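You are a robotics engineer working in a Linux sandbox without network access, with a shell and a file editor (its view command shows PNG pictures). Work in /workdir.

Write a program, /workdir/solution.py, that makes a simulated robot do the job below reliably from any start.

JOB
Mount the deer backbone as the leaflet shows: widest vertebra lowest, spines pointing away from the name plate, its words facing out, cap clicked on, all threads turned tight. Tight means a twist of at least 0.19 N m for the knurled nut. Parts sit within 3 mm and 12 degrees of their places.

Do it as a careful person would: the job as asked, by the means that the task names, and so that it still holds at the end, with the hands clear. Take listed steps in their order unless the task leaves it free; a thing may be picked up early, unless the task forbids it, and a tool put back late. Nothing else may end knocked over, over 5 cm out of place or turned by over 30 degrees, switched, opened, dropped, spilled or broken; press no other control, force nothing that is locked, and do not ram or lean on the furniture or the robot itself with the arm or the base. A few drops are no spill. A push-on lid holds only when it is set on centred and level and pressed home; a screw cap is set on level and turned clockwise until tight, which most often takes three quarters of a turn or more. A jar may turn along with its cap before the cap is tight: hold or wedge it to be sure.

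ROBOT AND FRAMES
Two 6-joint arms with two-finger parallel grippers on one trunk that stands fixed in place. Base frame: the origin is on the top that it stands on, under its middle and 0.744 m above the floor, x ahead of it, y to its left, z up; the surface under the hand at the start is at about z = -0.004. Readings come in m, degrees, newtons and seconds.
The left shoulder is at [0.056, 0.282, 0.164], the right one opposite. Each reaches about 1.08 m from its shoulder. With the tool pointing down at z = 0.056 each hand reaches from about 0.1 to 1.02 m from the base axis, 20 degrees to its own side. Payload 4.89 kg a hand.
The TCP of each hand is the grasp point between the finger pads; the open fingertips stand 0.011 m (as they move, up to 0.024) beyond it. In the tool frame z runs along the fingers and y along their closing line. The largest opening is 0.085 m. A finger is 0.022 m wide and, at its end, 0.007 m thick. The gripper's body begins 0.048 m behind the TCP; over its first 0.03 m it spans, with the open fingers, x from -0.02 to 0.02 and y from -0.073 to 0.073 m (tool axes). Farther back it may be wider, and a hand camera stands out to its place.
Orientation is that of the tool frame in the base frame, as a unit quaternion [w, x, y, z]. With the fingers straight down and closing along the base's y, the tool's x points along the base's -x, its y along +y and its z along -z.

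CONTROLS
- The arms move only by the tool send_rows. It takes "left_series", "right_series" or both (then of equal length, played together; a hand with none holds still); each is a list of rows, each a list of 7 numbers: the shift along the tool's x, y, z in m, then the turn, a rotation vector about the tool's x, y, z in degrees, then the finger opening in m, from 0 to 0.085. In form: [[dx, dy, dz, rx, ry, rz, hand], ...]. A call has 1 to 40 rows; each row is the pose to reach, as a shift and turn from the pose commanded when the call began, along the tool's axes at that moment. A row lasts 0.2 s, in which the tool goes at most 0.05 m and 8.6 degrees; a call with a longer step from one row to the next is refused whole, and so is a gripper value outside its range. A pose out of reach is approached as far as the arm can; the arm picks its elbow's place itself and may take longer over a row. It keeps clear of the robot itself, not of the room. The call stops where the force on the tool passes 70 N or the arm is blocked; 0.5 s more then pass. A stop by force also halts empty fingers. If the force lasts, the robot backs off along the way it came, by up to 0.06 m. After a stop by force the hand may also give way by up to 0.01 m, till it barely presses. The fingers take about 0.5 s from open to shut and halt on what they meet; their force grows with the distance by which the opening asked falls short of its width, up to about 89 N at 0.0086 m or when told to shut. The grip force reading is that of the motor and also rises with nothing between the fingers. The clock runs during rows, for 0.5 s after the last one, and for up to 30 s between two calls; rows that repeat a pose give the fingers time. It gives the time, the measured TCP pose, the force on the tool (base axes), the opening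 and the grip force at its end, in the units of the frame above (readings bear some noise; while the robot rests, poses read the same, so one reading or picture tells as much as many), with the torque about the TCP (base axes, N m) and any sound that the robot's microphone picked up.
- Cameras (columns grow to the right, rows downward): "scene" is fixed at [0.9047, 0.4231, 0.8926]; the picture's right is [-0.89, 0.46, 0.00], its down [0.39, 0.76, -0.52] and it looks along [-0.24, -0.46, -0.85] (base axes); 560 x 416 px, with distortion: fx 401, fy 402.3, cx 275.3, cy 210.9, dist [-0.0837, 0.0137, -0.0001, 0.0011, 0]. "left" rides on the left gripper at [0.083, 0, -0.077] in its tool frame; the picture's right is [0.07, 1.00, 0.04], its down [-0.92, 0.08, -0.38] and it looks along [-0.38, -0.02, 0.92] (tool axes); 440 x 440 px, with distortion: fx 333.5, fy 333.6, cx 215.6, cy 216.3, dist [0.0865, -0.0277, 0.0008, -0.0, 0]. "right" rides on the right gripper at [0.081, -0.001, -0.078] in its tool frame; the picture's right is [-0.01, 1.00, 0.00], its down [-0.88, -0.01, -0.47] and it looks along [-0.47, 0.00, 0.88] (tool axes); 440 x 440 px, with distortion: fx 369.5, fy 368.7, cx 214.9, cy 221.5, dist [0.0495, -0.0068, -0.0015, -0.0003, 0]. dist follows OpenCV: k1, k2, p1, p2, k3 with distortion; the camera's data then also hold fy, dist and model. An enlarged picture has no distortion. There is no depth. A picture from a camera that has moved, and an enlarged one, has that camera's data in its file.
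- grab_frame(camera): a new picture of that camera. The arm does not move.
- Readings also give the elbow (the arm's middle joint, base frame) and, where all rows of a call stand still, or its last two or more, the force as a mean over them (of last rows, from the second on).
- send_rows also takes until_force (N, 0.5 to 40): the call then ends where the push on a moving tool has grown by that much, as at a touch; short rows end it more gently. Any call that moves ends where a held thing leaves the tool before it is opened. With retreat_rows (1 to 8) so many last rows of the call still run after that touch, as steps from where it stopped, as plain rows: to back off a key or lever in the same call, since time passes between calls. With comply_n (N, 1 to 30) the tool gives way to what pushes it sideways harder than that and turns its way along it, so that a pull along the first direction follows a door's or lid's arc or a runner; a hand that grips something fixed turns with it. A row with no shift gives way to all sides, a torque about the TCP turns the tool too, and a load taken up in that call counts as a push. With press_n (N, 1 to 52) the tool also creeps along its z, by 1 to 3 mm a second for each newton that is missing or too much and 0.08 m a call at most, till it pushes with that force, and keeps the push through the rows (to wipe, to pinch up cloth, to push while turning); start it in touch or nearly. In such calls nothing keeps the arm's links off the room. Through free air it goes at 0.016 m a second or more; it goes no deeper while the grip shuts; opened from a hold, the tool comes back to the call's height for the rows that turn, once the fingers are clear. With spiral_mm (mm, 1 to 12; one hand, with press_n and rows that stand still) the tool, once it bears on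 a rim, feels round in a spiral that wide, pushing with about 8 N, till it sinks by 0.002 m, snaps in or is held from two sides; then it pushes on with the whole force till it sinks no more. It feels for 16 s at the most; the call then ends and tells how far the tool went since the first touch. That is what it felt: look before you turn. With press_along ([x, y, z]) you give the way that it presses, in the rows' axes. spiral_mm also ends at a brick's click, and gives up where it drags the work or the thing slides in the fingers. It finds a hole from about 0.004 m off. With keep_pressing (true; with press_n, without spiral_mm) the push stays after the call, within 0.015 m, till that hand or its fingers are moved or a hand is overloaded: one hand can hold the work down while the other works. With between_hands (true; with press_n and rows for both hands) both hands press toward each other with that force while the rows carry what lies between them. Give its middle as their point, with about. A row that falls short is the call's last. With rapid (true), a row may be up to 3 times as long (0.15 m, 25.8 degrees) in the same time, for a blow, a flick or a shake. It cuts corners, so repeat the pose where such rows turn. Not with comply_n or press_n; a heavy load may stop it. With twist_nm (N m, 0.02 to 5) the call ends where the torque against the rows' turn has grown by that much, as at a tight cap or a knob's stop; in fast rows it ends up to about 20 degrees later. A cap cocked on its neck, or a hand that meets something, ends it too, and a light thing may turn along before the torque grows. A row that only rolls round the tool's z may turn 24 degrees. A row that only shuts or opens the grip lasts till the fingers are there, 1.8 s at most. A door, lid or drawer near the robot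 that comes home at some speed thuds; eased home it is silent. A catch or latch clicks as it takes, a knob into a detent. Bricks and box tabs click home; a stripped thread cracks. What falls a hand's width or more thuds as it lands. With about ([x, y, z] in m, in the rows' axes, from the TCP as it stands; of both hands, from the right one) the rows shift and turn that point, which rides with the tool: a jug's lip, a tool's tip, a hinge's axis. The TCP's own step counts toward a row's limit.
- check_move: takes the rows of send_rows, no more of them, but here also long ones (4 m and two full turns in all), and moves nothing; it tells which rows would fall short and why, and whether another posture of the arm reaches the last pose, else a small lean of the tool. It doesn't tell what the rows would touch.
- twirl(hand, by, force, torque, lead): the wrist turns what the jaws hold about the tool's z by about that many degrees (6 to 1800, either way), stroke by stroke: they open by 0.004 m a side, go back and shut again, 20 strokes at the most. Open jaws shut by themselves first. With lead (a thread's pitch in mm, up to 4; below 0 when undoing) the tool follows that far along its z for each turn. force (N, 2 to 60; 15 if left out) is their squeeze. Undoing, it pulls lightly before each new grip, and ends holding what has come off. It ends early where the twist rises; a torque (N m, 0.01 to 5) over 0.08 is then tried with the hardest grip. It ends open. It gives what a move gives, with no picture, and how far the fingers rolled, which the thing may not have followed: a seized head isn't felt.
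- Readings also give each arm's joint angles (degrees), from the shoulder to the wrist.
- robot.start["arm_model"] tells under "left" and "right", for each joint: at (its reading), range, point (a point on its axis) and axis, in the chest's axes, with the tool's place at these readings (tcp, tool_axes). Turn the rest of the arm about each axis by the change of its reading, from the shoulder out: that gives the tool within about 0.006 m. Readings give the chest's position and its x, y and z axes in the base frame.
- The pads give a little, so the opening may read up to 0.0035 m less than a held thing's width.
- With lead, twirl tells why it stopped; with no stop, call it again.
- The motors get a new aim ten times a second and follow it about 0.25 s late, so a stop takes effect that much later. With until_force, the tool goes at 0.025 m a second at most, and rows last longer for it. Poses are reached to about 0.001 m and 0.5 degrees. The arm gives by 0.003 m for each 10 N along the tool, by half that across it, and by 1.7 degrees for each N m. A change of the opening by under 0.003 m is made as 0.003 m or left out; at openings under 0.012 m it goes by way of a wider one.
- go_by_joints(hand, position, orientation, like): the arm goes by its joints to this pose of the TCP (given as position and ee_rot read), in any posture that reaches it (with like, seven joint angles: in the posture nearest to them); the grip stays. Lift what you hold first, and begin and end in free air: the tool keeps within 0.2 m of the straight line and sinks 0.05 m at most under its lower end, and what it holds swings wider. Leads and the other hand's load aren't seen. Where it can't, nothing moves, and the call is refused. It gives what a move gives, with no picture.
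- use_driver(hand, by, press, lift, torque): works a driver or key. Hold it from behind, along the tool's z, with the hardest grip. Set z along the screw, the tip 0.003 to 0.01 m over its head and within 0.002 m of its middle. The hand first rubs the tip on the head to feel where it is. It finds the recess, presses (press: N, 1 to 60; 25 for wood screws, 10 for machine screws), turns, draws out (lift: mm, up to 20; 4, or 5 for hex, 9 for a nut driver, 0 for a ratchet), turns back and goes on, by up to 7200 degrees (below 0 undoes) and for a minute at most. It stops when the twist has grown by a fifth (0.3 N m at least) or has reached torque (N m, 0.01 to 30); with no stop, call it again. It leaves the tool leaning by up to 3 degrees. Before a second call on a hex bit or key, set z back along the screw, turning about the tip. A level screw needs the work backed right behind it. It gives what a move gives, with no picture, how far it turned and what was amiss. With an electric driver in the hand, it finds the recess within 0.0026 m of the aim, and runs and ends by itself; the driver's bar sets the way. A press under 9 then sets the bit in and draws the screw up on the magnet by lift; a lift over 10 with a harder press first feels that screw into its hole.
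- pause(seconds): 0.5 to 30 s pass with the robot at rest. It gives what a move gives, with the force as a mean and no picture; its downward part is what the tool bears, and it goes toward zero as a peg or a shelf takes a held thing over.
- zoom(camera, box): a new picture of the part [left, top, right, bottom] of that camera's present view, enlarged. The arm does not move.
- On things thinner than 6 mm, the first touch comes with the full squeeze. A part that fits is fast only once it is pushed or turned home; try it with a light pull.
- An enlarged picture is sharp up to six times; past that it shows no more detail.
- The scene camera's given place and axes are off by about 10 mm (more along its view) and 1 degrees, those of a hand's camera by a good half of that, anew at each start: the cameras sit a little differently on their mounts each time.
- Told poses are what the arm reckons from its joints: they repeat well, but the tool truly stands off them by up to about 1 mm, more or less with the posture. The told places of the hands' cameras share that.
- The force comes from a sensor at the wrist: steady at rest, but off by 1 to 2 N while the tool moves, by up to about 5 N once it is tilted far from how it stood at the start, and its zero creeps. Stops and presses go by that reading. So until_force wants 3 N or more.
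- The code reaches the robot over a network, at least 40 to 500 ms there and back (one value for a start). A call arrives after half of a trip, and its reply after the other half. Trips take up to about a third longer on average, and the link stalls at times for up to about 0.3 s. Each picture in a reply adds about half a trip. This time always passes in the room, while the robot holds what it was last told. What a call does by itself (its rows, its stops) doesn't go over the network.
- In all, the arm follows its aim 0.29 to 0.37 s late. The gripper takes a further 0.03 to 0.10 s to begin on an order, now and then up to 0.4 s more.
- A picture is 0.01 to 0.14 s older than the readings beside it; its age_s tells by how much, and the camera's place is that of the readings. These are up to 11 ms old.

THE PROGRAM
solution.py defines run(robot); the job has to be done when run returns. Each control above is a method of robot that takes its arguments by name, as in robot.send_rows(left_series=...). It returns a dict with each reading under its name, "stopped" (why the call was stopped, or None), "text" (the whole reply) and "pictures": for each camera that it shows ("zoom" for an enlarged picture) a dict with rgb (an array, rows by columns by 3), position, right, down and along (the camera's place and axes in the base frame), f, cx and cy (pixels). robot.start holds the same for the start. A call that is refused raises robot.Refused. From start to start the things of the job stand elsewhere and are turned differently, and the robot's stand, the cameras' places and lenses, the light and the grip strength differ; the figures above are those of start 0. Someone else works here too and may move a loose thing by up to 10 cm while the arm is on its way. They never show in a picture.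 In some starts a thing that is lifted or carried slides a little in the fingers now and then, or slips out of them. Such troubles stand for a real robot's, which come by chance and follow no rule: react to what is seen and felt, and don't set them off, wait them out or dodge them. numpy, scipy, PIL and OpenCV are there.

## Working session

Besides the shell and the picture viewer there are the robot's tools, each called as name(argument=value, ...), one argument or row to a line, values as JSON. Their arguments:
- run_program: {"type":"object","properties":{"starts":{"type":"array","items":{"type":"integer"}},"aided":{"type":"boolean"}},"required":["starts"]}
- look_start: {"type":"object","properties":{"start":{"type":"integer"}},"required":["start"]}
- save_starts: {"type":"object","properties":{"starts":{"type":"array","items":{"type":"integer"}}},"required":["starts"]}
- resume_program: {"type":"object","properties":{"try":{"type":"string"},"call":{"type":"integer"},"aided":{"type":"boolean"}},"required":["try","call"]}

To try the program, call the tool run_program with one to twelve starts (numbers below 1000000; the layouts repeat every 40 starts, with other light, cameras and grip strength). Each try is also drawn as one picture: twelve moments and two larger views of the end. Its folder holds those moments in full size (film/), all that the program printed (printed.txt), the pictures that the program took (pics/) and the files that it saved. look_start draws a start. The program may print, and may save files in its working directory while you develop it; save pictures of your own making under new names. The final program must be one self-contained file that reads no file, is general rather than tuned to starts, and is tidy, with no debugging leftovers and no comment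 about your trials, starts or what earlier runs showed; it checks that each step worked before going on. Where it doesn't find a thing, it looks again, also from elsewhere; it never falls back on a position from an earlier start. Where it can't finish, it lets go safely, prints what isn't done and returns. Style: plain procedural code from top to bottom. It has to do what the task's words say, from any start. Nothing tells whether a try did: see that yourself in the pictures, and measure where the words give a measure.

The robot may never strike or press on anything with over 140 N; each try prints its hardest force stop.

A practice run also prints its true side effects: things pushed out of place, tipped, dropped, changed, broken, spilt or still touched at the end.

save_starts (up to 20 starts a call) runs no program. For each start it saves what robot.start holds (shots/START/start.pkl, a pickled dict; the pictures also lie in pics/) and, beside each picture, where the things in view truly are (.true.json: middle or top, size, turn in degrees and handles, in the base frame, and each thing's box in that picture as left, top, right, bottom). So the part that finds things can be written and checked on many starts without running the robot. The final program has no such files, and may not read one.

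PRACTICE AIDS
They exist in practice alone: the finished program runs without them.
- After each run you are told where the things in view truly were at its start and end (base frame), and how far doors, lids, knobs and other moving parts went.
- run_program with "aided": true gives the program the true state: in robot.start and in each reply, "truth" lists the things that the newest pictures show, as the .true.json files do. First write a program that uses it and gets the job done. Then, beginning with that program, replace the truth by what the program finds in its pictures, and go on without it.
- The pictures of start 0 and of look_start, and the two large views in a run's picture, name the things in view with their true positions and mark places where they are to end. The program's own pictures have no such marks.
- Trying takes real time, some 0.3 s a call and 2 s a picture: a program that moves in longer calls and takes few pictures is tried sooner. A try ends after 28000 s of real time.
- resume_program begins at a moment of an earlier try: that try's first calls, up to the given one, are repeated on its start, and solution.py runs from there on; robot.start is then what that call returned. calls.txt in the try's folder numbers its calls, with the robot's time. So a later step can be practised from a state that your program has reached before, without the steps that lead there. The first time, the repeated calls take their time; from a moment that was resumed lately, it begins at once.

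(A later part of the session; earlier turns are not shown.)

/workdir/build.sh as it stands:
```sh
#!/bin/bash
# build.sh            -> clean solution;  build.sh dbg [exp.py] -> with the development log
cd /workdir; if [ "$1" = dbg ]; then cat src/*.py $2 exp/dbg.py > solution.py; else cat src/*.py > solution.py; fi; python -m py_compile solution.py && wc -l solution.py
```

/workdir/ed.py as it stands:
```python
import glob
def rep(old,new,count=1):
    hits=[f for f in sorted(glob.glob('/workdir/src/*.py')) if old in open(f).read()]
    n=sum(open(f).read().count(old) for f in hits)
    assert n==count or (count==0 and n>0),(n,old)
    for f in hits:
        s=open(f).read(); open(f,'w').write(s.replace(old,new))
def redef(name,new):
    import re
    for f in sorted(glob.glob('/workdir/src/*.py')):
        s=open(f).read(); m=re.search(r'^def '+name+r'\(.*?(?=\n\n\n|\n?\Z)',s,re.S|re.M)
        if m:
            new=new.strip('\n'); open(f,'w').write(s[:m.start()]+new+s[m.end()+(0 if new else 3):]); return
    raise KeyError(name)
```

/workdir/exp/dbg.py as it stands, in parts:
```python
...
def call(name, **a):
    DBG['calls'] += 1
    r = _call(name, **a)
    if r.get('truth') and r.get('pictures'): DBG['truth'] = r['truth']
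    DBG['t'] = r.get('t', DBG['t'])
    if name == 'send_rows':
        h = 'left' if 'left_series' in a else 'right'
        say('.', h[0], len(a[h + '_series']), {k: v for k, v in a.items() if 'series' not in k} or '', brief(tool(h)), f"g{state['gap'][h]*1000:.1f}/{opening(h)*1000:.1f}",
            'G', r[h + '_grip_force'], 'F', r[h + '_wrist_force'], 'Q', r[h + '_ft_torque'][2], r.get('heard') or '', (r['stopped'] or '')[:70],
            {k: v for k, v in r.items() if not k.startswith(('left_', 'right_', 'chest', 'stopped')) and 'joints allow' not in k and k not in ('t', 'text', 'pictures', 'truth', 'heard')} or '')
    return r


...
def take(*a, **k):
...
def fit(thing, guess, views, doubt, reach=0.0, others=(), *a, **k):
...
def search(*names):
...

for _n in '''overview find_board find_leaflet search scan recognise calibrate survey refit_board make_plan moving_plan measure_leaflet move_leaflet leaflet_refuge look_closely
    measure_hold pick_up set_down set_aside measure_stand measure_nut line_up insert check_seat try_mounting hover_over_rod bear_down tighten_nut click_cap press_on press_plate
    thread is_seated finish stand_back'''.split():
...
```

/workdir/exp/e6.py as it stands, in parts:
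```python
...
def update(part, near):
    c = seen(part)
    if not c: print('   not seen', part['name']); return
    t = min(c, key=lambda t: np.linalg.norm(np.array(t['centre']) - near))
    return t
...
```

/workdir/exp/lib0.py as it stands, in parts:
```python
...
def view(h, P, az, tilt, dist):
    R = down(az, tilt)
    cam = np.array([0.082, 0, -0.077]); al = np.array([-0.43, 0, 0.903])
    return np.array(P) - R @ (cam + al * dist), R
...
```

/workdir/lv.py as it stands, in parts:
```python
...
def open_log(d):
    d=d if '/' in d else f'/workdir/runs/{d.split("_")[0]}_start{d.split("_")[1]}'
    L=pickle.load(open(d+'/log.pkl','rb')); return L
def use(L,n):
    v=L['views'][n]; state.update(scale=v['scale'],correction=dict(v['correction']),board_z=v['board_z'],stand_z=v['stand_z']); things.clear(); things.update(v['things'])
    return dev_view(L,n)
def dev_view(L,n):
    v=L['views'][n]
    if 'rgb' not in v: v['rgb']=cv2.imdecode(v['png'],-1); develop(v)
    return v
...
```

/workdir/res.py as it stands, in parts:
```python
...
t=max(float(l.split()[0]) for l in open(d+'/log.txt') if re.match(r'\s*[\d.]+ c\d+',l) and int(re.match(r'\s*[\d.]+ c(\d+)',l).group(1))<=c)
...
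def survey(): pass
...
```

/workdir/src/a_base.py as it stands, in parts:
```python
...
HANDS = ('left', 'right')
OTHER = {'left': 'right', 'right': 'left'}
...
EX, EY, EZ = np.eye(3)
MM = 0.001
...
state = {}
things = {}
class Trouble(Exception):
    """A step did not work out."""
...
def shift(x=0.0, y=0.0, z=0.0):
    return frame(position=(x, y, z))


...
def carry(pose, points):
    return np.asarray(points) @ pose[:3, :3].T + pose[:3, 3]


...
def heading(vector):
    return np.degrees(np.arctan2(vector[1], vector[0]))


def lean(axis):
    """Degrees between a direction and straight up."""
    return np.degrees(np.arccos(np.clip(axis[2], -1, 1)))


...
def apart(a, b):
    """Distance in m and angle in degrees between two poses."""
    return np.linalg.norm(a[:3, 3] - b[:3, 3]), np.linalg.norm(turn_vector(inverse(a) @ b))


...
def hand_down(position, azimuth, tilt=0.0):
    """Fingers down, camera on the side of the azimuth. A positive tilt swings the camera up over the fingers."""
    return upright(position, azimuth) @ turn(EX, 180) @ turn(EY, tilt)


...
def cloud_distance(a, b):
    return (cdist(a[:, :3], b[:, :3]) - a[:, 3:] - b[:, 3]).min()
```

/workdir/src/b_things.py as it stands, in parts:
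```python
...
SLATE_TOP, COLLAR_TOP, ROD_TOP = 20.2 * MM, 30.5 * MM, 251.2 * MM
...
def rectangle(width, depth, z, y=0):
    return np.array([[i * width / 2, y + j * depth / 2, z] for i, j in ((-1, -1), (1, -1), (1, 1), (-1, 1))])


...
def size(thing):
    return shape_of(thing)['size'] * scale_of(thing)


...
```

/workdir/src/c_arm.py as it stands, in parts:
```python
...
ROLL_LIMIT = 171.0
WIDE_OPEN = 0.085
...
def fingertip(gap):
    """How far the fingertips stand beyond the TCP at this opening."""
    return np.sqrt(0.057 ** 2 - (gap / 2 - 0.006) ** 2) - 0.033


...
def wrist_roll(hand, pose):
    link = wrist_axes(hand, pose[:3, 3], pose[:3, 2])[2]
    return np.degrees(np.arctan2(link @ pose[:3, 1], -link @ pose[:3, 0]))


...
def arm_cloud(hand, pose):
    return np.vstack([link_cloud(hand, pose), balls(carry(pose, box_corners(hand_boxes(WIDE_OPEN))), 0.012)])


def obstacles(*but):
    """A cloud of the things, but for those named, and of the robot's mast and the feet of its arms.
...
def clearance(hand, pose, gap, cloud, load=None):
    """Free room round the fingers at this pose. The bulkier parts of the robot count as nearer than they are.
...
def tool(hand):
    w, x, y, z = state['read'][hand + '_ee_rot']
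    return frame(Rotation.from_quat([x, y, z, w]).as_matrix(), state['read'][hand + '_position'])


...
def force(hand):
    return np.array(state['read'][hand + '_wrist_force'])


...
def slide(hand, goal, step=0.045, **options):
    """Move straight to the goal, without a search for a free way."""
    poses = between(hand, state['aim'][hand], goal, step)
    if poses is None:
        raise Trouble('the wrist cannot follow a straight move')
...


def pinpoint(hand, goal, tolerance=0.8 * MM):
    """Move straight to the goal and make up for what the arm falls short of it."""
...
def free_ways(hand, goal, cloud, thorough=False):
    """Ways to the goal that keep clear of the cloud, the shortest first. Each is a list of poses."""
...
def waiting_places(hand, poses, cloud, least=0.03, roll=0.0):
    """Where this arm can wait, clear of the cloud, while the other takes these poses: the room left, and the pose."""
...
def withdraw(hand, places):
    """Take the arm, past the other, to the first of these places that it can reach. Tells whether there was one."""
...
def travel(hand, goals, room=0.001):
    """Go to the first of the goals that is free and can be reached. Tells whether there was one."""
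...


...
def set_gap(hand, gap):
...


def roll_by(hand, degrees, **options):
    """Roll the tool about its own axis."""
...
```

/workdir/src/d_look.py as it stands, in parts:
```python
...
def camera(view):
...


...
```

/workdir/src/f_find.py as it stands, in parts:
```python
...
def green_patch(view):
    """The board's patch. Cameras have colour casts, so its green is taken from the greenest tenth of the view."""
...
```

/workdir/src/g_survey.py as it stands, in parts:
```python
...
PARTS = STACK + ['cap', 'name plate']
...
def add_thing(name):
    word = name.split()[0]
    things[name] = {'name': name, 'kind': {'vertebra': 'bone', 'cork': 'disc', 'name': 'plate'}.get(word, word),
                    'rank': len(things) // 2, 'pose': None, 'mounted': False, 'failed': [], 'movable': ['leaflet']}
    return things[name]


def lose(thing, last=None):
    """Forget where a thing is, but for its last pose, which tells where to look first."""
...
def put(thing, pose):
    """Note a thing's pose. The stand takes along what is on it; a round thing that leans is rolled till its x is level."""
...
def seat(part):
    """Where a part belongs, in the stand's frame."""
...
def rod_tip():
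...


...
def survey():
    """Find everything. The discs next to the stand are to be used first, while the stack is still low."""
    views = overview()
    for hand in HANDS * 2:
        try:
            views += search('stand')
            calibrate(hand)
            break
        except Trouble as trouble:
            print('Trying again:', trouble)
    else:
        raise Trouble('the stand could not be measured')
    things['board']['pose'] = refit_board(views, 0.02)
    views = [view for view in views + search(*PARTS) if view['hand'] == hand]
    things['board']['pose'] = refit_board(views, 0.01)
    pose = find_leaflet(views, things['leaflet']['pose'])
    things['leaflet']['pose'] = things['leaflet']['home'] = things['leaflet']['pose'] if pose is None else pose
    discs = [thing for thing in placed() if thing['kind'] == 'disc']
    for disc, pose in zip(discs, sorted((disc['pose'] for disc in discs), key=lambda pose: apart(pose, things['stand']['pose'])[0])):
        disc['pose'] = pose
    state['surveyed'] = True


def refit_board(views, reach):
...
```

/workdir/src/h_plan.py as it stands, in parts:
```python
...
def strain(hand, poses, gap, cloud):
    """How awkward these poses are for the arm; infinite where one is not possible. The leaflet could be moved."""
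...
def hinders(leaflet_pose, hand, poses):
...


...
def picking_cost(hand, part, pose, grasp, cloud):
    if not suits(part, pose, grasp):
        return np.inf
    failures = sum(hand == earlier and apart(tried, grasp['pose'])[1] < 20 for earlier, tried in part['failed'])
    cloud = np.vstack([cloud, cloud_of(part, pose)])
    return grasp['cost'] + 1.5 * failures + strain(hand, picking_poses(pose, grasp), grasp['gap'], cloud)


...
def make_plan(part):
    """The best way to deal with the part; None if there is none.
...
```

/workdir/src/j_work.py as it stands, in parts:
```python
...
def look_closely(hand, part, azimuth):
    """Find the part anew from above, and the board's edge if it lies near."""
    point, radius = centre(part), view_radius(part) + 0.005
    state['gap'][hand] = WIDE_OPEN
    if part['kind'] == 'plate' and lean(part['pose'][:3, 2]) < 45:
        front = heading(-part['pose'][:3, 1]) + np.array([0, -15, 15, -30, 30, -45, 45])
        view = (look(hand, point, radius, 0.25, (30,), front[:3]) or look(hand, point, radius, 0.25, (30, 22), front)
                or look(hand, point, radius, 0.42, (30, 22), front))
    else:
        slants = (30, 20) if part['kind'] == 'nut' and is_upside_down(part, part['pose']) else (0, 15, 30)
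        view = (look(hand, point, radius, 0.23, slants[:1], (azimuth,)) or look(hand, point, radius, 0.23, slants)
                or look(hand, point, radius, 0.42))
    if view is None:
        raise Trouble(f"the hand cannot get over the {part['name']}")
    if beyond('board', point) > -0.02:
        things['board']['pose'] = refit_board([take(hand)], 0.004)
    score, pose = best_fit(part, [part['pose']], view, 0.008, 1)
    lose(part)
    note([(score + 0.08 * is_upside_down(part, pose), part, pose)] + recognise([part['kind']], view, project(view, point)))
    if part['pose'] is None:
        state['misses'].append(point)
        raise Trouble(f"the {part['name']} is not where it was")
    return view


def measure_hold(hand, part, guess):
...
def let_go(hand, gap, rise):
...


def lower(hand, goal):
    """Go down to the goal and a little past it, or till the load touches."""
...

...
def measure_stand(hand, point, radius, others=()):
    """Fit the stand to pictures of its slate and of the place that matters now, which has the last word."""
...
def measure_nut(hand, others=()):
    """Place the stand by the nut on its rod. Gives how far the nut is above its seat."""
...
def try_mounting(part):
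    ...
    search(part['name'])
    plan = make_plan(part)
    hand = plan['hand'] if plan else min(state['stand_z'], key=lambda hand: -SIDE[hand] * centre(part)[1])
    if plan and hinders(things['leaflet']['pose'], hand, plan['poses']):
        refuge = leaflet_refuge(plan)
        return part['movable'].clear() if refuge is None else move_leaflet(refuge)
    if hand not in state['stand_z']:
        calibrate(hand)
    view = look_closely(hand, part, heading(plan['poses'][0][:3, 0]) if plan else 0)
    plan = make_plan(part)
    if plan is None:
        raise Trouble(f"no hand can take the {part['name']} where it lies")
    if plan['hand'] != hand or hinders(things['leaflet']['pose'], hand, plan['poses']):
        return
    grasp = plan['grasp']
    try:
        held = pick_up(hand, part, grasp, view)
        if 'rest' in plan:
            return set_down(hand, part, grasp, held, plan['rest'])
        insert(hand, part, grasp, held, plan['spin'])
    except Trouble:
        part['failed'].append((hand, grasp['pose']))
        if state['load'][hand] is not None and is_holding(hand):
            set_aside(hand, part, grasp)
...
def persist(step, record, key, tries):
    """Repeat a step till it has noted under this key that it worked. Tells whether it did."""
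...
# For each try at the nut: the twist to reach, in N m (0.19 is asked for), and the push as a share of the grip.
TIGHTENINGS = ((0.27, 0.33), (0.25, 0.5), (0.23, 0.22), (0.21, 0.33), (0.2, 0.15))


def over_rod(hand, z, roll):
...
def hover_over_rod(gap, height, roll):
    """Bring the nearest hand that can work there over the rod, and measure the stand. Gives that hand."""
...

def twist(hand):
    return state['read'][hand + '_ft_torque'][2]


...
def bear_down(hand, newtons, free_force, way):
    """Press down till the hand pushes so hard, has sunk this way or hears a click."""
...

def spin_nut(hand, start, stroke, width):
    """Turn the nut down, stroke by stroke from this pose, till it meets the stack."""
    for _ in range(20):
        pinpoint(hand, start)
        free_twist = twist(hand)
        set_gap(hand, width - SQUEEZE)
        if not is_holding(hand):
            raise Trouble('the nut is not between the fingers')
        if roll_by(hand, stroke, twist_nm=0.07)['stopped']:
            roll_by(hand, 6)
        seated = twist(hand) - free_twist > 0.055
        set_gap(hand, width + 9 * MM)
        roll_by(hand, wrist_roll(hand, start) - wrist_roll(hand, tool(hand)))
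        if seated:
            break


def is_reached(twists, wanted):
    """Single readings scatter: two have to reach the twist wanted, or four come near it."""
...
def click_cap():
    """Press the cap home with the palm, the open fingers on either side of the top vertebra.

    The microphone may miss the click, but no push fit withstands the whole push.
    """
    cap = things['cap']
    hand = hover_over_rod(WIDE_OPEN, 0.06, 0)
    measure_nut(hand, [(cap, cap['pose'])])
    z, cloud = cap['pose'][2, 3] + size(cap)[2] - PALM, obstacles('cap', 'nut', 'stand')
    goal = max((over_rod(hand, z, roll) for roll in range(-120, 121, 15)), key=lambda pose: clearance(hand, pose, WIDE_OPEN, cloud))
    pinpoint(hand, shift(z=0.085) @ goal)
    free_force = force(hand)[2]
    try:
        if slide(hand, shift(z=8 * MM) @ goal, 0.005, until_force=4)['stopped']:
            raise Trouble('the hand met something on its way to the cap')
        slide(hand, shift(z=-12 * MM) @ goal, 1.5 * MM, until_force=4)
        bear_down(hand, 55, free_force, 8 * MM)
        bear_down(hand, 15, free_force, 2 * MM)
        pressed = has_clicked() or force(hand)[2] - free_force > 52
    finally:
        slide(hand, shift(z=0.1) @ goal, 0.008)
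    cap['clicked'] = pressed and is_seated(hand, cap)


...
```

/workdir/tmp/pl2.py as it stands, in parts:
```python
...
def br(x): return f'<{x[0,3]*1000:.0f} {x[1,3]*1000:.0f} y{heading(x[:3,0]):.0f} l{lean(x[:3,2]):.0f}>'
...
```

```bash
cd /workdir && export OMP_NUM_THREADS=1 && sed -n '/^def hand_boxes/,/^def box_distance/p' src/c_arm.py && PYTHONPATH=. python - <<'E'
from ed import *
rep('''def twist(hand):''','''def steadying_poses(hand, sweep):
    """Where this hand's shut fingers can bear on a corner of the slate, clear of the other arm's sweep; the roomiest first."""
    cloud, options = obstacles('stand'), []
    corners = carry(things['stand']['pose'], state['scale'] * rectangle(0.115, 0.076, SLATE_TOP))
    for corner, azimuth, tilt in itertools.product(corners, range(0, 360, 15), (-28, -36, 45, 55)):
        pose = hand_down(corner, azimuth, tilt) @ shift(0.011 * np.sign(tilt), 0, -fingertip(0))
        poses = pose, pose @ STAND_OFF
        room = min(clearance(hand, each, 0.0, cloud) for each in poses)
        if room > 7 * MM and (leeway := min(cloud_distance(arm_cloud(hand, each), sweep) for each in poses)) > 0.025:
            options.append((3 * min(room, 0.014) + min(leeway, 0.05) - abs(wrist_roll(hand, pose)) * 2e-5, pose))
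    return [pose for _, pose in sorted(options, key=lambda option: -option[0])]


def twist(hand):''')
rep('''TIGHTENINGS = ((0.27, 0.33), (0.25, 0.5), (0.23, 0.22), (0.21, 0.33), (0.2, 0.15))
''','''TIGHTENINGS = ((0.27, 0.33), (0.25, 0.5), (0.23, 0.22), (0.21, 0.33), (0.2, 0.15))
STAND_OFF = shift(z=-0.05)
''')
E
./build.sh; cat > tmp/pl8.py <<'E'
exec(open('/workdir/tmp/pl2.py').read().split("if __name__=='__main__':\n  rng")[0])
import glob
for d in sorted(glob.glob('/workdir/runs/0[12]*_start*/log.pkl')):
    d=d[:-8]
    if int(d.split('/')[-1][:3])<int(sys.argv[1]): continue
    L=open_log(d); ns=[v['n'] for v in L['views'] if 'hover_over_rod' in v['tag']]
    if not ns: continue
    v=L['views'][ns[0]]; use(L,ns[0]); state.update({k:L['fixed'][k] for k in ('shoulder','mount','lens')}); state['load']=dict.fromkeys(HANDS); state['gap']={'left':0.,'right':0.}
    state['read']={h+'_finger_gap':0. for h in HANDS}
    out=[]
    for H in (v['hand'],OTHER[v['hand']]):
        O=OTHER[H]; t0=time.process_time(); z=rod_tip()[2]
        if clearance(H,over_rod(H,z+0.045,-164),0.04,obstacles())<0.001: out.append(f'{H[0]}: no hover'); continue
        sweep=np.vstack([arm_cloud(H,over_rod(H,z+dz,r)) for dz in (0,0.05) for r in range(-160,161,40)])
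        P=steadying_poses(O,sweep)
        W=sorted(waiting_places(O,[over_rod(H,z+.045,-164)],obstacles()),key=lambda e:-e[0])
        state['aim']={O:W[0][1]}
        cloud=np.vstack([obstacles(),arm_cloud(H,over_rod(H,z+.045,-164))])
        k=next((k for k,p in enumerate(P[:8]) if next(free_ways(O,p@STAND_OFF,cloud),None)),None)
        s=f'{H[0]}: {len(P)} poses, way {k}'
        if k is not None: p=P[k]; s+=f" tilt {lean(-p[:3,2]):.0f} room {clearance(O,p,0.,obstacles('stand'))*1000:.0f} lee {cloud_distance(arm_cloud(O,p),sweep)*1000:.0f}"
        out.append(s+f' {time.process_time()-t0:.0f}s')
    print(d[-12:],br(things['stand']['pose']),' | '.join(out),flush=True)
E
timeout 570 python tmp/pl8.py 20
```

```text
def hand_boxes(gap):
    """The gripper as boxes in the tool frame: low corner and high corner."""
    tip, half = fingertip(gap), gap / 2
    finger = np.array([[[-0.011, half, tip - 0.02], [0.011, half + 0.0075, tip]],
                       [[-0.011, half, tip - 0.04], [0.011, half + 0.015, tip - 0.018]],
                       [[-0.02, half, tip - 0.07], [0.02, half + 0.034, tip - 0.035]],
                       [[-0.02, half, -0.085], [0.02, max(0.066, half + 0.032), tip - 0.055]]])
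    mirrored = finger.copy()
    mirrored[:, :, 1] = -finger[:, ::-1, 1]
    body = [[[-0.02, -0.04, -0.09], [0.02, 0.04, -PALM]], [[-0.062, -0.03, -0.135], [0.04, 0.03, -0.078]],
            [[0.04, -0.02, -0.125], [0.112, 0.02, -0.066]]]
    return np.concatenate([finger, mirrored, body])


def box_corners(boxes):
    return np.array([[box[i, 0], box[j, 1], box[k, 2]] for box in boxes for i in (0, 1) for j in (0, 1) for k in (0, 1)])


def box_distance(points, boxes):
2183 solution.py
/020_start49 <439 89 y-122 l0> l: 9 poses, way 0 tilt 36 room 20 lee 51 2s | r: 11 poses, way 0 tilt 55 room 19 lee 49 2s
/020_start84 <470 -70 y103 l0> l: 9 poses, way 1 tilt 36 room 18 lee 45 3s | r: 8 poses, way 0 tilt 55 room 17 lee 42 2s
/020_start91 <549 -47 y94 l0> l: 13 poses, way 0 tilt 36 room 21 lee 40 2s | r: 12 poses, way 0 tilt 36 room 21 lee 38 2s
/023_start20 <443 -187 y-96 l0> r: 10 poses, way 0 tilt 36 room 21 lee 41 2s | l: 9 poses, way 0 tilt 55 room 25 lee 37 2s
/023_start21 <423 48 y-97 l0> r: 12 poses, way 0 tilt 55 room 25 lee 41 2s | l: 8 poses, way 0 tilt 55 room 25 lee 41 2s
/023_start23 <683 -123 y-77 l0> r: 14 poses, way 0 tilt 36 room 18 lee 46 2s | l: no hover
/023_start24 <392 197 y-81 l0> l: 9 poses, way 0 tilt 36 room 21 lee 42 2s | r: 7 poses, way 0 tilt 55 room 21 lee 37 2s
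/024_start22 <413 -213 y-72 l0> r: 14 poses, way 0 tilt 36 room 20 lee 54 2s | l: 9 poses, way 0 tilt 55 room 16 lee 50 2s
/024_start25 <421 -25 y134 l0> r: 19 poses, way 0 tilt 36 room 19 lee 49 3s | l: 3 poses, way None 3s
/024_start26 <375 41 y134 l0> r: 15 poses, way 0 tilt 55 room 17 lee 47 2s | l: 8 poses, way 1 tilt 55 room 16 lee 47 3s
/024_start27 <267 36 y145 l0> l: 3 poses, way 0 tilt 36 room 17 lee 52 2s | r: 7 poses, way 1 tilt 36 room 14 lee 43 3s
/024_start28 <458 -90 y-172 l0> l: 7 poses, way 5 tilt 55 room 12 lee 30 5s | r: 16 poses, way 0 tilt 55 room 18 lee 49 2s
/024_start29 <434 -37 y-168 l0> l: 3 poses, way 1 tilt 55 room 25 lee 32 3s | r: 7 poses, way 0 tilt 55 room 17 lee 34 2s
/026_start27 <267 37 y145 l0> r: 7 poses, way 1 tilt 36 room 14 lee 43 3s | l: 3 poses, way 0 tilt 36 room 17 lee 52 2s
/026_start29 <432 -36 y-168 l0> l: 3 poses, way 1 tilt 55 room 25 lee 32 3s | r: 7 poses, way 0 tilt 55 room 17 lee 34 2s
/026_start48 <279 72 y60 l0> l: 3 poses, way 0 tilt 55 room 14 lee 31 2s | r: 7 poses, way 0 tilt 55 room 17 lee 34 2s
027_start120 <494 -58 y-165 l0> l: 5 poses, way 3 tilt 55 room 21 lee 33 3s | r: 15 poses, way 1 tilt 36 room 14 lee 43 2s
027_start121 <335 -79 y73 l0> l: 1 poses, way None 2s | r: 20 poses, way 0 tilt 36 room 20 lee 50 2s
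027_start122 <505 44 y-35 l0> l: 18 poses, way 0 tilt 55 room 17 lee 43 2s | r: 12 poses, way 0 tilt 36 room 23 lee 46 2s
027_start126 <398 -88 y-72 l0> r: 25 poses, way 0 tilt 55 room 21 lee 50 2s | l: 1 poses, way None 2s
027_start132 <381 -59 y145 l0> r: 14 poses, way 0 tilt 36 room 21 lee 44 2s | l: 0 poses, way None 2s
028_start120 <493 -58 y-166 l0> l: 5 poses, way 3 tilt 55 room 21 lee 33 3s | r: 15 poses, way 1 tilt 36 room 14 lee 43 2s
028_start123 <529 -20 y-35 l0> l: 10 poses, way 0 tilt 55 room 18 lee 45 2s | r: 12 poses, way 0 tilt 36 room 23 lee 47 2s
028_start124 <470 -73 y103 l0> l: 9 poses, way 1 tilt 36 room 18 lee 45 3s | r: 8 poses, way 0 tilt 55 room 17 lee 43 2s
028_start125 <532 -34 y-91 l0> l: 16 poses, way 0 tilt 55 room 24 lee 35 2s | r: 9 poses, way 0 tilt 36 room 19 lee 40 2s
028_start127 <389 -169 y79 l0> r: 9 poses, way 0 tilt 55 room 19 lee 48 2s | l: 8 poses, way 0 tilt 55 room 18 lee 47 2s
```

```bash
cd /workdir && export OMP_NUM_THREADS=1 && cat res.py && PYTHONPATH=. python - <<'E'
from ed import *
redef('hover_over_rod','''def hover_over_rod(hands, height, roll):
    """Bring the first of these hands that can work there over the rod, and measure the stand. Gives that hand."""
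    for hand in hands:
        state['gap'][hand] = WIDE_OPEN
        if not hinders(things['leaflet']['pose'], hand, [over_rod(hand, rod_tip()[2], 0)]) and travel(
                hand, [over_rod(hand, rod_tip()[2] + height, roll)]):
            measure_stand(hand, rod_tip() - 0.015 * EZ, 0.025)
            return hand
    raise Trouble('no hand can get over the rod')
''')
redef('steadying_poses','''def steadying_poses(hand):
    """Where this hand's shut fingers can bear on a corner of the slate while the other turns the nut; the roomiest first."""
    other, cloud, options = OTHER[hand], obstacles('stand'), []
    sweep = np.vstack([arm_cloud(other, over_rod(other, rod_tip()[2] + height, roll))
                       for height in (0, 0.05) for roll in range(-160, 161, 40)])
    corners = carry(things['stand']['pose'], state['scale'] * rectangle(0.115, 0.076, SLATE_TOP))
    for corner, azimuth, tilt in itertools.product(corners, range(0, 360, 15), (-28, -36, 45, 55)):
        pose = hand_down(corner, azimuth, tilt) @ shift(0.011 * np.sign(tilt), 0, -fingertip(0))
        poses = pose, pose @ STAND_OFF
        room = min(clearance(hand, each, 0.0, cloud) for each in poses)
        if room > 7 * MM and (leeway := min(cloud_distance(arm_cloud(hand, each), sweep) for each in poses)) > 0.025:
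            options.append((3 * min(room, 0.014) + min(leeway, 0.05), pose))
    return [pose for _, pose in sorted(options, key=lambda option: -option[0])]


def steady_stand(hand, poses):
    """Hold the stand down in the first of these poses that the hand can get to. Gives the pose to go back to afterwards."""
    set_gap(hand, 0.0)
    for pose in poses[:8]:
        if withdraw(hand, [pose @ STAND_OFF]):
            free_force = force(hand)[2]
            lower(hand, pose)
            if apart(tool(hand), pose)[0] < 5 * MM:
                bear_down(hand, 18, free_force, 3 * MM)
                return pose @ STAND_OFF
            slide(hand, pose @ STAND_OFF, 0.01)
    return state['aim'][hand]
''')
redef('tighten_nut','''def turn_nut(hand, wanted, share):
    """Spin the nut down, then turn it on while bearing on it. Tells whether it took the twist wanted.

    The push helps to keep the stand put. The pads have to carry it besides the twist, so it is a share of what the grip gives.
    """
    nut = things['nut']
    width = size(nut)[0]
    z = things['stand']['pose'][2, 3] + seat(nut)[2, 3] + 6 * MM + fingertip(width)
    start, state['gap'][hand] = over_rod(hand, z, -STROKE / 2), width + 9 * MM
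    try:
        pinpoint(hand, shift(z=0.025) @ start)
        if slide(hand, start, 0.004, until_force=4)['stopped']:
            raise Trouble('the fingers met something on their way to the nut')
        spin_nut(hand, start, width)
        free_force, free_twist = force(hand)[2], twist(hand)
        set_gap(hand, 0.0)
        level = state['aim'][hand][2, 3]
        bear_down(hand, share * min(state['read'][hand + '_grip_force'], 55), free_force, 1.5 * MM)
        twists = [0.0] * 4
        while len(twists) < 20 and not is_reached(twists, wanted) and tool(hand)[2, 3] > z - 4 * MM:
            roll_by(hand, 6 if twists[-1] < wanted else 2)
            twists.append(twist(hand) - free_twist)
        roll_by(hand, -1)
        slide(hand, shift(z=level - state['aim'][hand][2, 3]) @ state['aim'][hand], 0.003)
    finally:
        let_go(hand, width + 0.02, 0.045)
    return is_reached(twists, wanted)


def tighten_nut(wanted, share):
    """One hand turns the nut tight. The other, if there is room for it, keeps the stand from turning along."""
    search('stand')
    options = {hand: steadying_poses(OTHER[hand]) for hand in state['stand_z']}
    hand = hover_over_rod(sorted(options, key=lambda hand: -len(options[hand])), 0.045, -STROKE / 2)
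    retreat = steady_stand(OTHER[hand], options[hand])
    try:
        measure_stand(hand, rod_tip() - 0.015 * EZ, 0.025)
        reached = turn_nut(hand, wanted, share)
    finally:
        slide(OTHER[hand], shift(z=8 * MM) @ state['aim'][OTHER[hand]], 0.002)
        slide(OTHER[hand], retreat, 0.01)
    things['nut']['tight'] = reached and abs(measure_nut(hand)) < 2.5 * MM
    state['heard'] = ''
    lose(things['stand'])
''')
rep('def spin_nut(hand, start, stroke, width):','def spin_nut(hand, start, width):')
rep("roll_by(hand, stroke, twist_nm","roll_by(hand, STROKE, twist_nm")
rep("STAND_OFF = shift(z=-0.05)\n","STROKE = 2 * (ROLL_LIMIT - 7)\nSTAND_OFF = shift(z=-0.05)\n")
rep("""    hand = hover_over_rod(WIDE_OPEN, 0.06, 0)
""","""    search('stand')
    hand = hover_over_rod(sorted(state['stand_z'], key=lambda hand: np.linalg.norm(tool(hand)[:3, 3] - rod_tip())), 0.06, 0)
""")
# hand that has looked is preferred
rep("""    view = look_closely(hand, part, heading(plan['poses'][0][:3, 0]) if plan else 0)
    plan = make_plan(part)
    if plan is None:
        raise Trouble(f"no hand can take the {part['name']} where it lies")
    if plan['hand'] != hand or hinders(things['leaflet']['pose'], hand, plan['poses']):
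        return
    grasp = plan['grasp']
""","""    view = look_closely(hand, part, heading(plan['poses'][0][:3, 0]) if plan else 0)
    plan = make_plan(part)
    if plan is None:
        raise Trouble(f"no hand can take the {part['name']} where it lies")
    hand, grasp = plan['hand'], plan['grasp']
    if hand not in part['seen_by'] or hinders(things['leaflet']['pose'], hand, plan['poses']):
        return
""")
rep("""        raise Trouble(f"the {part['name']} is not where it was")
    return view
""","""        raise Trouble(f"the {part['name']} is not where it was")
    part['seen_by'].append(hand)
    return view
""")
rep("'mounted': False, 'failed': [], 'movable'","'mounted': False, 'seen_by': [], 'failed': [], 'movable'")
rep("""    return grasp['cost'] + 1.5 * failures + strain(""","""    change = part['seen_by'][-1:] == [OTHER[hand]]
    return grasp['cost'] + 1.5 * failures + 0.5 * change + strain(""")
redef('refit_board','''def refit_board(views):
    """Measure the board anew, in views of a calibrated camera."""
    board, views = things['board'], [green_patch(view) for view in views]
    fits = {reach: fit(board, board['pose'], views, (reach, reach, 0, 0, 0, min(100 * reach, 2)), reach) for reach in (0.004, 0.015, 0.05)}
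    pose, support = fits[max(fits, key=lambda reach: fits[reach][1].mean() - reach)]
    if support.max() > 0.4:
        board['pose'] = pose
''')
rep("""    things['board']['pose'] = refit_board(views, 0.02)
    views = [view for view in views + search(*PARTS) if view['hand'] == hand]
    things['board']['pose'] = refit_board(views, 0.01)
""","""    refit_board([view for view in views if view['hand'] == hand])
    views = [view for view in views + search(*PARTS) if view['hand'] == hand]
    refit_board(views)
""")
rep("things['board']['pose'] = refit_board([take(hand)], 0.004)","refit_board([take(hand)])")
E
sed -i "s/'Q', r\[h + '_ft_torque'\]\[2\], r.get('heard') or '', (r\['stopped'\] or '')\[:70\],/'Q', r[h + '_ft_torque'][2], r.get('heard') or '', (r['stopped'] or '')[:70], f\"other {r[OTHER[h] + '_wrist_force']}\" if np.abs(r[OTHER[h] + '_wrist_force']).max() > 6 else '',/; s/hover_over_rod bear_down/hover_over_rod steadying_poses steady_stand turn_nut bear_down/" exp/dbg.py
./build.sh
cat > tmp/bd1.py <<'E'
import sys,glob
exec(open('/workdir/lv.py').read().split("if __name__")[0])
rng=np.random.default_rng(0)
for d in sorted(glob.glob('/workdir/runs/02[3-9]_start*/log.pkl')):
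    d=d[:-8]; L=open_log(d); F=[f for f in L['fits'] if f['by']=='refit_board']
    if len(F)<2: continue
    out=[]; pose=F[0]['guess']
    for f in F[:5]:
        use(L,min(max(f['views'])+1,len(L['views'])-1) if f is not F[0] else F[1]['views'][-1])
        V=[dev_view(L,n) for n in f['views'] if L['views'][n]['hand'] in state['stand_z']]
        things['board']=dict(things['board'],pose=pose); refit_board(V); pose=things['board']['pose']
        sup=fit(things['board'],pose,[green_patch(v) for v in V],(1e-4,1e-4,0,0,0,.01))[1].mean()
        errs=[]
        for k in range(2):
            things['board']['pose']=pose@shift((-1)**k*0.028,rng.uniform(-.008,.008)); refit_board(V); errs.append(apart(things['board']['pose'],pose)[0]*1000)
        out.append(f"d{apart(pose,f['pose'])[0]*1000:.0f} s{sup:.2f} e{errs[0]:.0f},{errs[1]:.0f}")
    print(d[-12:],f'{pose[0,3]*1000:.0f} {pose[1,3]*1000:.0f}',' | '.join(out),flush=True)
E
timeout 550 python tmp/bd1.py
```

```text
# res.py RUN_START CALL [extra.py] : build a dbg solution that goes on from that call with the logged state
import sys,pickle,base64,re,os,zlib,numpy as np
run,s=sys.argv[1].split('_'); c=int(sys.argv[2]); d=f'/workdir/runs/{run}_start{s}'
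L=pickle.load(open(d+'/log.pkl','rb'))
t=max(float(l.split()[0]) for l in open(d+'/log.txt') if re.match(r'\s*[\d.]+ c\d+',l) and int(re.match(r'\s*[\d.]+ c(\d+)',l).group(1))<=c)
later=[v for v in L['views'] if v['t']>t]
v=later[0] if later else L['views'][-1]
if 'fixed' in L: fixed=L['fixed']
else:
    exec(open('/workdir/dev.py').read()); wake_up(mock.Mock(int(s)))
    fixed={k:state[k] for k in ('shoulder','mount')}; fixed['lens']={h:{k:(np.zeros_like(x) if k=='rgb' else x) for k,x in p.items() if k in ('rgb','f','cx','cy','dist')} for h,p in state['lens'].items()}
blob=dict(things=v['things'],state=dict(fixed,**{k:v[k] for k in ('scale','correction','board_z','stand_z')}))
print({n:(t['mounted'],t.get('tight'),t['pose'] is not None) for n,t in v['things'].items()})
open('/workdir/exp/_resume.py','w').write(f'''

import base64, pickle, zlib
def wake_up(robot):
    blob = pickle.loads(zlib.decompress(base64.b64decode({base64.b64encode(zlib.compress(pickle.dumps(blob)))!r})))
    state.clear(); things.clear(); things.update(blob['things']); state.update(blob['state'])
    state.update(robot=robot, load=dict.fromkeys(HANDS), read={{k: v for k, v in robot.pause(seconds=0.5).items() if k.startswith(HANDS)}})
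    state['aim'] = {{hand: tool(hand) for hand in HANDS}}
    state['gap'] = {{hand: min(WIDE_OPEN, opening(hand)) for hand in HANDS}}
def survey(): pass
'''+(open(sys.argv[3]).read() if len(sys.argv)>3 else ''))
os.system('/workdir/build.sh dbg exp/_resume.py')
2219 solution.py
/023_start20 490 -219 d0 s0.83 e0,0 | d0 s0.79 e0,0 | d2 s0.17 e28,29 | d1 s0.98 e28,28 | d1 s0.90 e0,0
/023_start21 508 -94 d0 s0.54 e0,0 | d0 s0.57 e0,0 | d0 s0.00 e28,28
/023_start23 551 11 d0 s0.59 e0,0 | d0 s0.63 e0,0 | d0 s0.51 e0,0 | d0 s0.76 e1,0 | d0 s0.72 e1,1
/023_start24 486 45 d0 s0.74 e0,0 | d0 s0.73 e0,0 | d1 s0.85 e28,28 | d1 s0.87 e28,0
/024_start22 523 -119 d0 s0.61 e0,0 | d0 s0.60 e0,0 | d1 s0.56 e28,28 | d1 s0.61 e2,2 | d0 s0.83 e28,28
/024_start25 417 -31 d1 s0.53 e0,0 | d0 s0.48 e0,0 | d0 s0.94 e28,28
/024_start26 489 -7 d0 s0.59 e14,0 | d0 s0.74 e0,0 | d1 s0.66 e0,0 | d1 s0.83 e0,1 | d1 s0.88 e28,28
/024_start27 428 -65 d0 s0.69 e28,0 | d0 s0.72 e0,0 | d0 s0.83 e28,28 | d0 s0.94 e0,0 | d0 s0.93 e0,0
/024_start28 537 -97 d0 s0.45 e40,0 | d0 s0.46 e0,0
/024_start29 523 -98 d0 s0.75 e28,0 | d0 s0.71 e0,0 | d0 s0.95 e0,1 | d0 s0.92 e0,0 | d0 s0.92 e0,0
/026_start27 429 -65 d0 s0.72 e0,0 | d0 s0.76 e0,0 | d0 s0.80 e28,28 | d0 s0.94 e0,0 | d0 s0.87 e28,28
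/026_start29 522 -98 d0 s0.75 e9,0 | d0 s0.72 e0,0 | d0 s0.94 e0,0 | d0 s0.96 e0,0
/026_start48 467 -56 d0 s0.45 e0,0 | d0 s0.58 e0,0 | d0 s0.86 e28,28 | d0 s0.77 e28,28 | d0 s0.90 e0,0
027_start120 531 -71 d1 s0.68 e0,0 | d1 s0.65 e0,0 | d1 s0.63 e28,28 | d1 s0.60 e29,28 | d1 s0.79 e0,0
027_start121 416 -21 d1 s0.62 e0,0 | d0 s0.66 e0,0 | d0 s0.76 e28,28 | d1 s0.83 e0,0 | d1 s0.82 e28,28
027_start122 496 -75 d2 s0.74 e0,2 | d0 s0.68 e0,0 | d0 s0.75 e1,1 | d0 s0.84 e0,28 | d1 s0.87 e1,0
027_start126 400 -62 d2 s0.44 e1,0 | d1 s0.61 e0,0 | d1 s0.79 e28,28 | d1 s0.82 e28,28
027_start132 422 -59 d1 s0.76 e29,0 | d1 s0.77 e0,0 | d1 s0.85 e0,28 | d1 s0.59 e0,0 | d2 s0.87 e1,1
028_start120 530 -71 d0 s0.66 e0,0 | d0 s0.63 e0,0 | d0 s0.67 e28,28 | d0 s0.59 e28,28 | d0 s0.77 e0,0
028_start123 497 -15 d1 s0.87 e0,1 | d0 s0.86 e0,0 | d0 s0.73 e0,0 | d0 s0.91 e1,1
028_start124 479 -52 d5 s0.48 e35,0 | d0 s0.52 e0,0 | d0 s0.75 e28,28 | d0 s0.80 e1,1 | d0 s0.76 e28,28
028_start125 481 -112 d11 s0.25 e28,25 | d36 s0.51 e0,0 | d38 s0.81 e0,0 | d39 s0.92 e0,0 | d34 s0.95 e0,0
028_start127 493 -200 d0 s0.37 e0,0 | d0 s0.39 e0,0 | d0 s0.78 e28,28 | d0 s0.63 e28,28 | d1 s0.23 e29,29
028_start128 466 -56 d0 s0.45 e0,0 | d0 s0.55 e0,0 | d0 s0.83 e28,28 | d0 s0.80 e28,28 | d0 s0.76 e29,28
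```

```bash
cd /workdir && python - <<'E'
s=open('res.py').read()
s=s.replace("    state['aim'] = {{hand","    state.update(heard='', misses=[], surveyed=True)\n    for thing in things.values(): thing.setdefault('seen_by', [])\n    state['aim'] = {{hand")
s=s.replace("print({n:(t['mounted'],t.get('tight'),t['pose'] is not None) for n,t in v['things'].items()})","print([n for n,t in v['things'].items() if t['mounted']][-1:],'lost',[n for n,t in v['things'].items() if t['pose'] is None])")
s=s.replace("def survey(): pass\n","def survey(): pass\n_persist = persist\ndef persist(step, record, key, tries): return record.get(key) or _persist(step, record, key, tries)\n")
open('res.py','w').write(s)
E
python res.py 028_124 452
```

```text
2352 solution.py
['nut'] lost []
```

resume_program(
  try="028_start124",
  call=452,
)

```text
start 124: the program ran to its end; ended at 1569 s after 295 calls; force stops 0; side effects: none; picture: runs/029_start124/film.png
truly, at the start (base frame, m): slate specimen stand middle [0.47, -0.07, 0.123], turned 103.0 degrees; loin vertebra middle [0.54, -0.424, 0.014], turned 50.0 degrees; cork disc middle [0.576, 0.169, 0.01], turned 93.0 degrees; loin vertebra middle [0.618, -0.178, 0.014], turned 132.0 degrees; cork disc middle [0.573, 0.235, 0.01], turned 113.0 degrees; loin vertebra middle [0.367, -0.181, 0.013], turned 27.0 degrees; cork disc middle [0.57, 0.294, 0.01], turned 93.0 degrees; loin vertebra middle [0.648, -0.408, 0.009], turned 72.0 degrees; cork disc middle [0.506, 0.165, 0.01], turned 97.0 degrees; loin vertebra middle [0.448, -0.311, 0.012], turned 7.0 degrees; cork disc middle [0.505, 0.226, 0.01], turned -68.0 degrees; loin vertebra middle [0.613, 0.012, 0.012], turned 27.0 degrees; name plate middle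 [0.58, 0.073, 0.016], turned -87.0 degrees; knurled nut middle [0.431, 0.13, 0.006], turned -163.0 degrees; acorn cap middle [0.511, 0.336, 0.007], turned -80.0 degrees; backbone project board middle [0.48, -0.052, 0.0], turned 93.0 degrees
truly, at the end (base frame, m): slate specimen stand middle [0.482, -0.075, 0.123], turned -40.0 degrees; loin vertebra middle [0.492, -0.065, 0.045], turned -48.0 degrees; cork disc middle [0.482, -0.074, 0.096], turned -79.0 degrees; loin vertebra middle [0.491, -0.064, 0.079], turned -41.0 degrees; cork disc middle [0.482, -0.074, 0.16], turned -62.0 degrees; loin vertebra middle [0.491, -0.063, 0.112], turned -41.0 degrees; cork disc middle [0.481, -0.074, 0.191], turned -91.0 degrees; loin vertebra middle [0.491, -0.063, 0.144], turned -39.0 degrees; cork disc middle [0.481, -0.075, 0.062], turned -70.0 degrees; loin vertebra middle [0.492, -0.063, 0.175], turned -42.0 degrees; cork disc middle [0.481, -0.075, 0.128], turned 110.0 degrees; loin vertebra middle [0.492, -0.062, 0.206], turned -41.0 degrees; name plate middle [0.455, -0.106, 0.037], turned -41.0 degrees; knurled nut middle [0.482, -0.075, 0.224], turned -179.0 degrees; acorn cap middle [0.482, -0.075, 0.247], turned 143.0 degrees
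The backbone is mounted.
t 1568.8 calls 294 views 48 cpu 42
```

```bash
cd /workdir && sed 's/  */ /g' runs/029_start124/log.txt | cut -c1-190 | head -42; grep -n "steady\|tighten_nut\|turn_nut" runs/029_start124/log.txt | sed 's/  */ /g' | cut -c1-120 | tail -n +9
```

```text
 0.0 c0 tighten_nut 0.2700 0.3300
 0.0 c0 search stand
 0.0 c0 = search [] cpu 0.0
 0.0 c0 steadying_poses right
 0.0 c0 = steadying_poses [<528.7 -128.7 43.7 y135.0 l125.0> <443.6 -149.3 43.7 y75.0 l125.0> <445.7 -141.5 46.8 y-105.0 l144.0> <444.4 -141.0 46.8 y-120.0 l144.0> ..] cpu 2.4
 0.0 c0 steadying_poses left
 0.0 c0 = steadying_poses [<496.8 2.8 43.7 y-105.0 l125.0> <493.4 3.2 43.7 y-90.0 l125.0> <418.4 -22.7 46.8 y120.0 l144.0> <494.7 -5.0 46.8 y75.0 l144.0> ..] cpu 1.7
 0.0 c0 hover_over_rod [left right] 0.0450 -164.0000
 962.5 c1 . r 8 <177.4 -112.4 663.2 y-55.2 l179.8> g70.3/70.3 G 0.0 F [0.3, 0.3, 0.3] Q -0.01 
 968.0 c2 . l 22 <470.3 -73.7 292.9 y-61.3 l179.7> g85.0/84.8 G 0.0 F [0.6, -0.2, -0.6] Q -0.04 
 969.6 c3 . l 2 <470.8 -73.0 292.6 y-54.3 l179.9> g85.0/84.8 G 0.2 F [0.4, -0.7, -0.6] Q -0.06 
 969.6 c3 measure_stand left [0.4702, -0.0733, 0.2324] 0.0250
 969.6 c5 fit stand [0, 1] <470.2 -73.3 1.2 y103.3 l0.0> -> <470.0 -73.8 1.2 y103.4 l0.0> [0.35 0.68]
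 969.6 c5 fit stand [0] <470.0 -73.8 1.2 y103.4 l0.0> -> <470.0 -73.4 1.3 y103.4 l0.0> [0.51]
 969.6 c5 = measure_stand None cpu 0.5
 969.6 c5 = hover_over_rod left cpu 1.0
 969.6 c5 steady_stand right [<528.7 -128.7 43.7 y135.0 l125.0> <443.6 -149.3 43.7 y75.0 l125.0> <445.7 -141.5 46.8 y-105.0 l144.0> <444.4 -141.0 46.8 y-120.0 l144.0> ..]
 973.1 c6 . r 1 <177.3 -112.6 663.8 y-54.7 l179.7> g0.0/0.0 G 25.4 F [0.0, 0.7, 0.8] Q -0.02 
 980.0 c7 . r 24 <388.8 -174.3 443.1 y149.6 l143.3> g0.0/0.0 G 25.8 F [1.2, 0.9, -0.2] Q 0.05 
 985.3 c8 . r 21 <433.2 -188.9 73.1 y74.9 l125.3> g0.0/0.0 G 24.9 F [2.3, 1.8, -1.6] Q 0.2 
 988.8 c9 . r 12 {'until_force': 4} <443.7 -149.7 48.8 y75.1 l124.9> g0.0/0.0 G 25.4 F [2.8, 1.8, -0.3] Q 0.24 
 992.6 c10 . r 29 {'until_force': 3} <443.5 -149.7 43.2 y75.1 l124.9> g0.0/0.0 G 22.5 F [3.1, 1.8, -0.7] Q 0.28 stopped in row 14 (right hand): the force on the tool changed by as mu 
 992.6 c10 bear_down right 18 -1.6000 0.0030
 994.1 c11 . r 1 <443.5 -149.8 43.1 y75.2 l124.6> g0.0/0.0 G 22.3 F [2.0, 1.6, 5.2] Q 0.27 
 995.4 c12 . r 1 <443.4 -149.9 43.0 y75.3 l124.3> g0.0/0.0 G 22.0 F [1.5, 1.4, 11.9] Q 0.21 
 996.6 c13 . r 1 <443.4 -150.0 42.9 y75.5 l124.0> g0.0/0.0 G 22.1 F [1.2, 1.1, 18.3] Q 0.2 
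 996.6 c13 = bear_down None cpu 0.0
 996.6 c13 = steady_stand <433.0 -188.9 72.4 y75.0 l125.0> cpu 1.1
 996.6 c13 measure_stand left [0.47, -0.0734, 0.2324] 0.0250
 996.6 c15 fit stand [2, 3] <470.0 -73.4 1.2 y103.4 l0.0> -> <470.0 -73.8 1.3 y103.3 l0.0> [0.37 0.65]
 996.6 c15 fit stand [2] <470.0 -73.8 1.3 y103.3 l0.0> -> <470.1 -73.5 1.3 y103.3 l0.0> [0.53]
 996.6 c15 = measure_stand None cpu 0.4
 996.6 c15 turn_nut left 0.2700 0.3300
 1000.1 c16 . l 3 <470.4 -72.9 273.8 y-54.4 l179.9> g36.0/36.1 G 0.1 F [0.6, -0.6, 0.3] Q -0.03 other [1.0, 1.1, 18.5] 
 1002.6 c17 . l 7 {'until_force': 4} <469.7 -73.6 248.3 y-54.4 l179.9> g36.0/36.1 G 0.1 F [0.7, -0.9, 0.0] Q -0.05 other [0.9, 0.7, 18.2] 
 1003.9 c18 . l 1 <469.7 -73.6 248.4 y-54.4 l179.9> g36.0/36.1 G 0.0 F [0.7, -1.0, 0.0] Q -0.04 other [1.0, 1.0, 18.3] 
 1005.4 c19 . l 1 <470.4 -73.4 248.5 y-54.4 l179.9> g22.0/26.9 G 18.5 F [0.5, -0.3, 2.3] Q -0.05 other [1.2, 1.1, 18.5] 
 1011.3 c20 . l 16 {'twist_nm': 0.07} <471.1 -73.6 247.7 y-22.6 l179.8> g22.0/26.9 G 18.2 F [2.2, 2.4, -0.1] Q -0.02 other [2.3, 0.5, 18.4] 
 1012.9 c21 . l 1 <470.9 -73.8 247.9 y-22.1 l179.8> g36.0/36.1 G 0.0 F [0.8, -0.2, -0.3] Q -0.02 other [1.8, 0.3, 17.8] 
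 1017.2 c22 . l 16 <470.1 -73.7 248.6 y-54.3 l179.9> g36.0/36.1 G 0.0 F [0.5, -0.4, -0.2] Q -0.05 other [2.2, 0.2, 18.5] 
 1018.5 c23 . l 1 <470.1 -73.7 248.5 y-54.4 l179.9> g36.0/36.1 G 0.2 F [0.6, -0.3, -0.3] Q -0.05 other [2.2, 0.2, 18.4] 
 1020.0 c24 . l 1 <470.6 -73.5 248.3 y-54.4 l179.8> g22.0/26.9 G 18.4 F [1.3, -0.4, -0.4] Q -0.03 other [1.3, -0.1, 17.7] 
94: 1132.5 c73 = turn_nut False cpu 0.6
97: 1136.5 c75 = tighten_nut None cpu 7.2
98: 1136.5 c75 tighten_nut 0.2500 0.5000
107: 1142.2 c79 steadying_poses right
108: 1142.2 c79 = steadying_poses [<496.6 -153.4 43.9 y105.0 l125.0> <493.2 -153.9 43.9 y90.0 l125.0> <499.8 -152.1 43.9
109: 1142.2 c79 steadying_poses left
110: 1142.2 c79 = steadying_poses [<459.2 -4.9 46.9 y105.0 l144.0> <457.1 2.9 43.9 y-75.0 l125.0> <460.5 3.3 43.9 y-90.0
118: 1152.6 c82 steady_stand right [<496.6 -153.4 43.9 y105.0 l125.0> <493.2 -153.9 43.9 y90.0 l125.0> <499.8 -152.1 43.
128: 1170.5 c89 = steady_stand <507.2 -193.0 72.6 y105.0 l125.0> cpu 0.2
133: 1170.5 c91 turn_nut left 0.2500 0.5000
160: 1210.5 c115 = turn_nut False cpu 0.2
163: 1214.6 c117 = tighten_nut None cpu 7.0
164: 1214.6 c117 tighten_nut 0.2300 0.2200
173: 1220.5 c121 steadying_poses right
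174: 1220.5 c121 = steadying_poses [<489.7 -155.1 43.8 y105.0 l125.0> <486.3 -155.6 43.8 y90.0 l125.0> <492.9 -153.8 43.
175: 1220.5 c121 steadying_poses left
176: 1220.5 c121 = steadying_poses [<467.4 4.3 43.8 y-75.0 l125.0> <470.8 4.8 43.8 y-90.0 l125.0> <470.8 -3.3 46.8 y90.0
184: 1229.9 c124 steady_stand right [<489.7 -155.1 43.8 y105.0 l125.0> <486.3 -155.6 43.8 y90.0 l125.0> <492.9 -153.8 43
194: 1247.3 c131 = steady_stand <500.3 -194.7 72.4 y105.0 l125.0> cpu 0.2
199: 1247.3 c133 turn_nut left 0.2300 0.2200
233: 1302.5 c164 = turn_nut False cpu 0.2
236: 1306.5 c166 = tighten_nut None cpu 7.0
237: 1306.5 c166 tighten_nut 0.2100 0.3300
246: 1312.2 c170 steadying_poses right
247: 1312.2 c170 = steadying_poses [<519.9 -146.5 44.1 y120.0 l125.0> <522.7 -144.5 44.1 y135.0 l125.0> <516.8 -147.8 44
248: 1312.2 c170 steadying_poses left
249: 1312.2 c170 = steadying_poses [<442.9 -14.2 47.1 y120.0 l144.0> <442.0 -5.9 44.1 y-75.0 l125.0> <444.1 -13.7 47.1 y
257: 1323.0 c173 steady_stand right [<519.9 -146.5 44.1 y120.0 l125.0> <522.7 -144.5 44.1 y135.0 l125.0> <516.8 -147.8 4
267: 1341.0 c180 = steady_stand <540.4 -182.0 72.7 y120.0 l125.0> cpu 0.2
272: 1341.0 c182 turn_nut left 0.2100 0.3300
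296: 1376.7 c203 = turn_nut True cpu 0.1
302: 1380.8 c206 = tighten_nut None cpu 6.8
```

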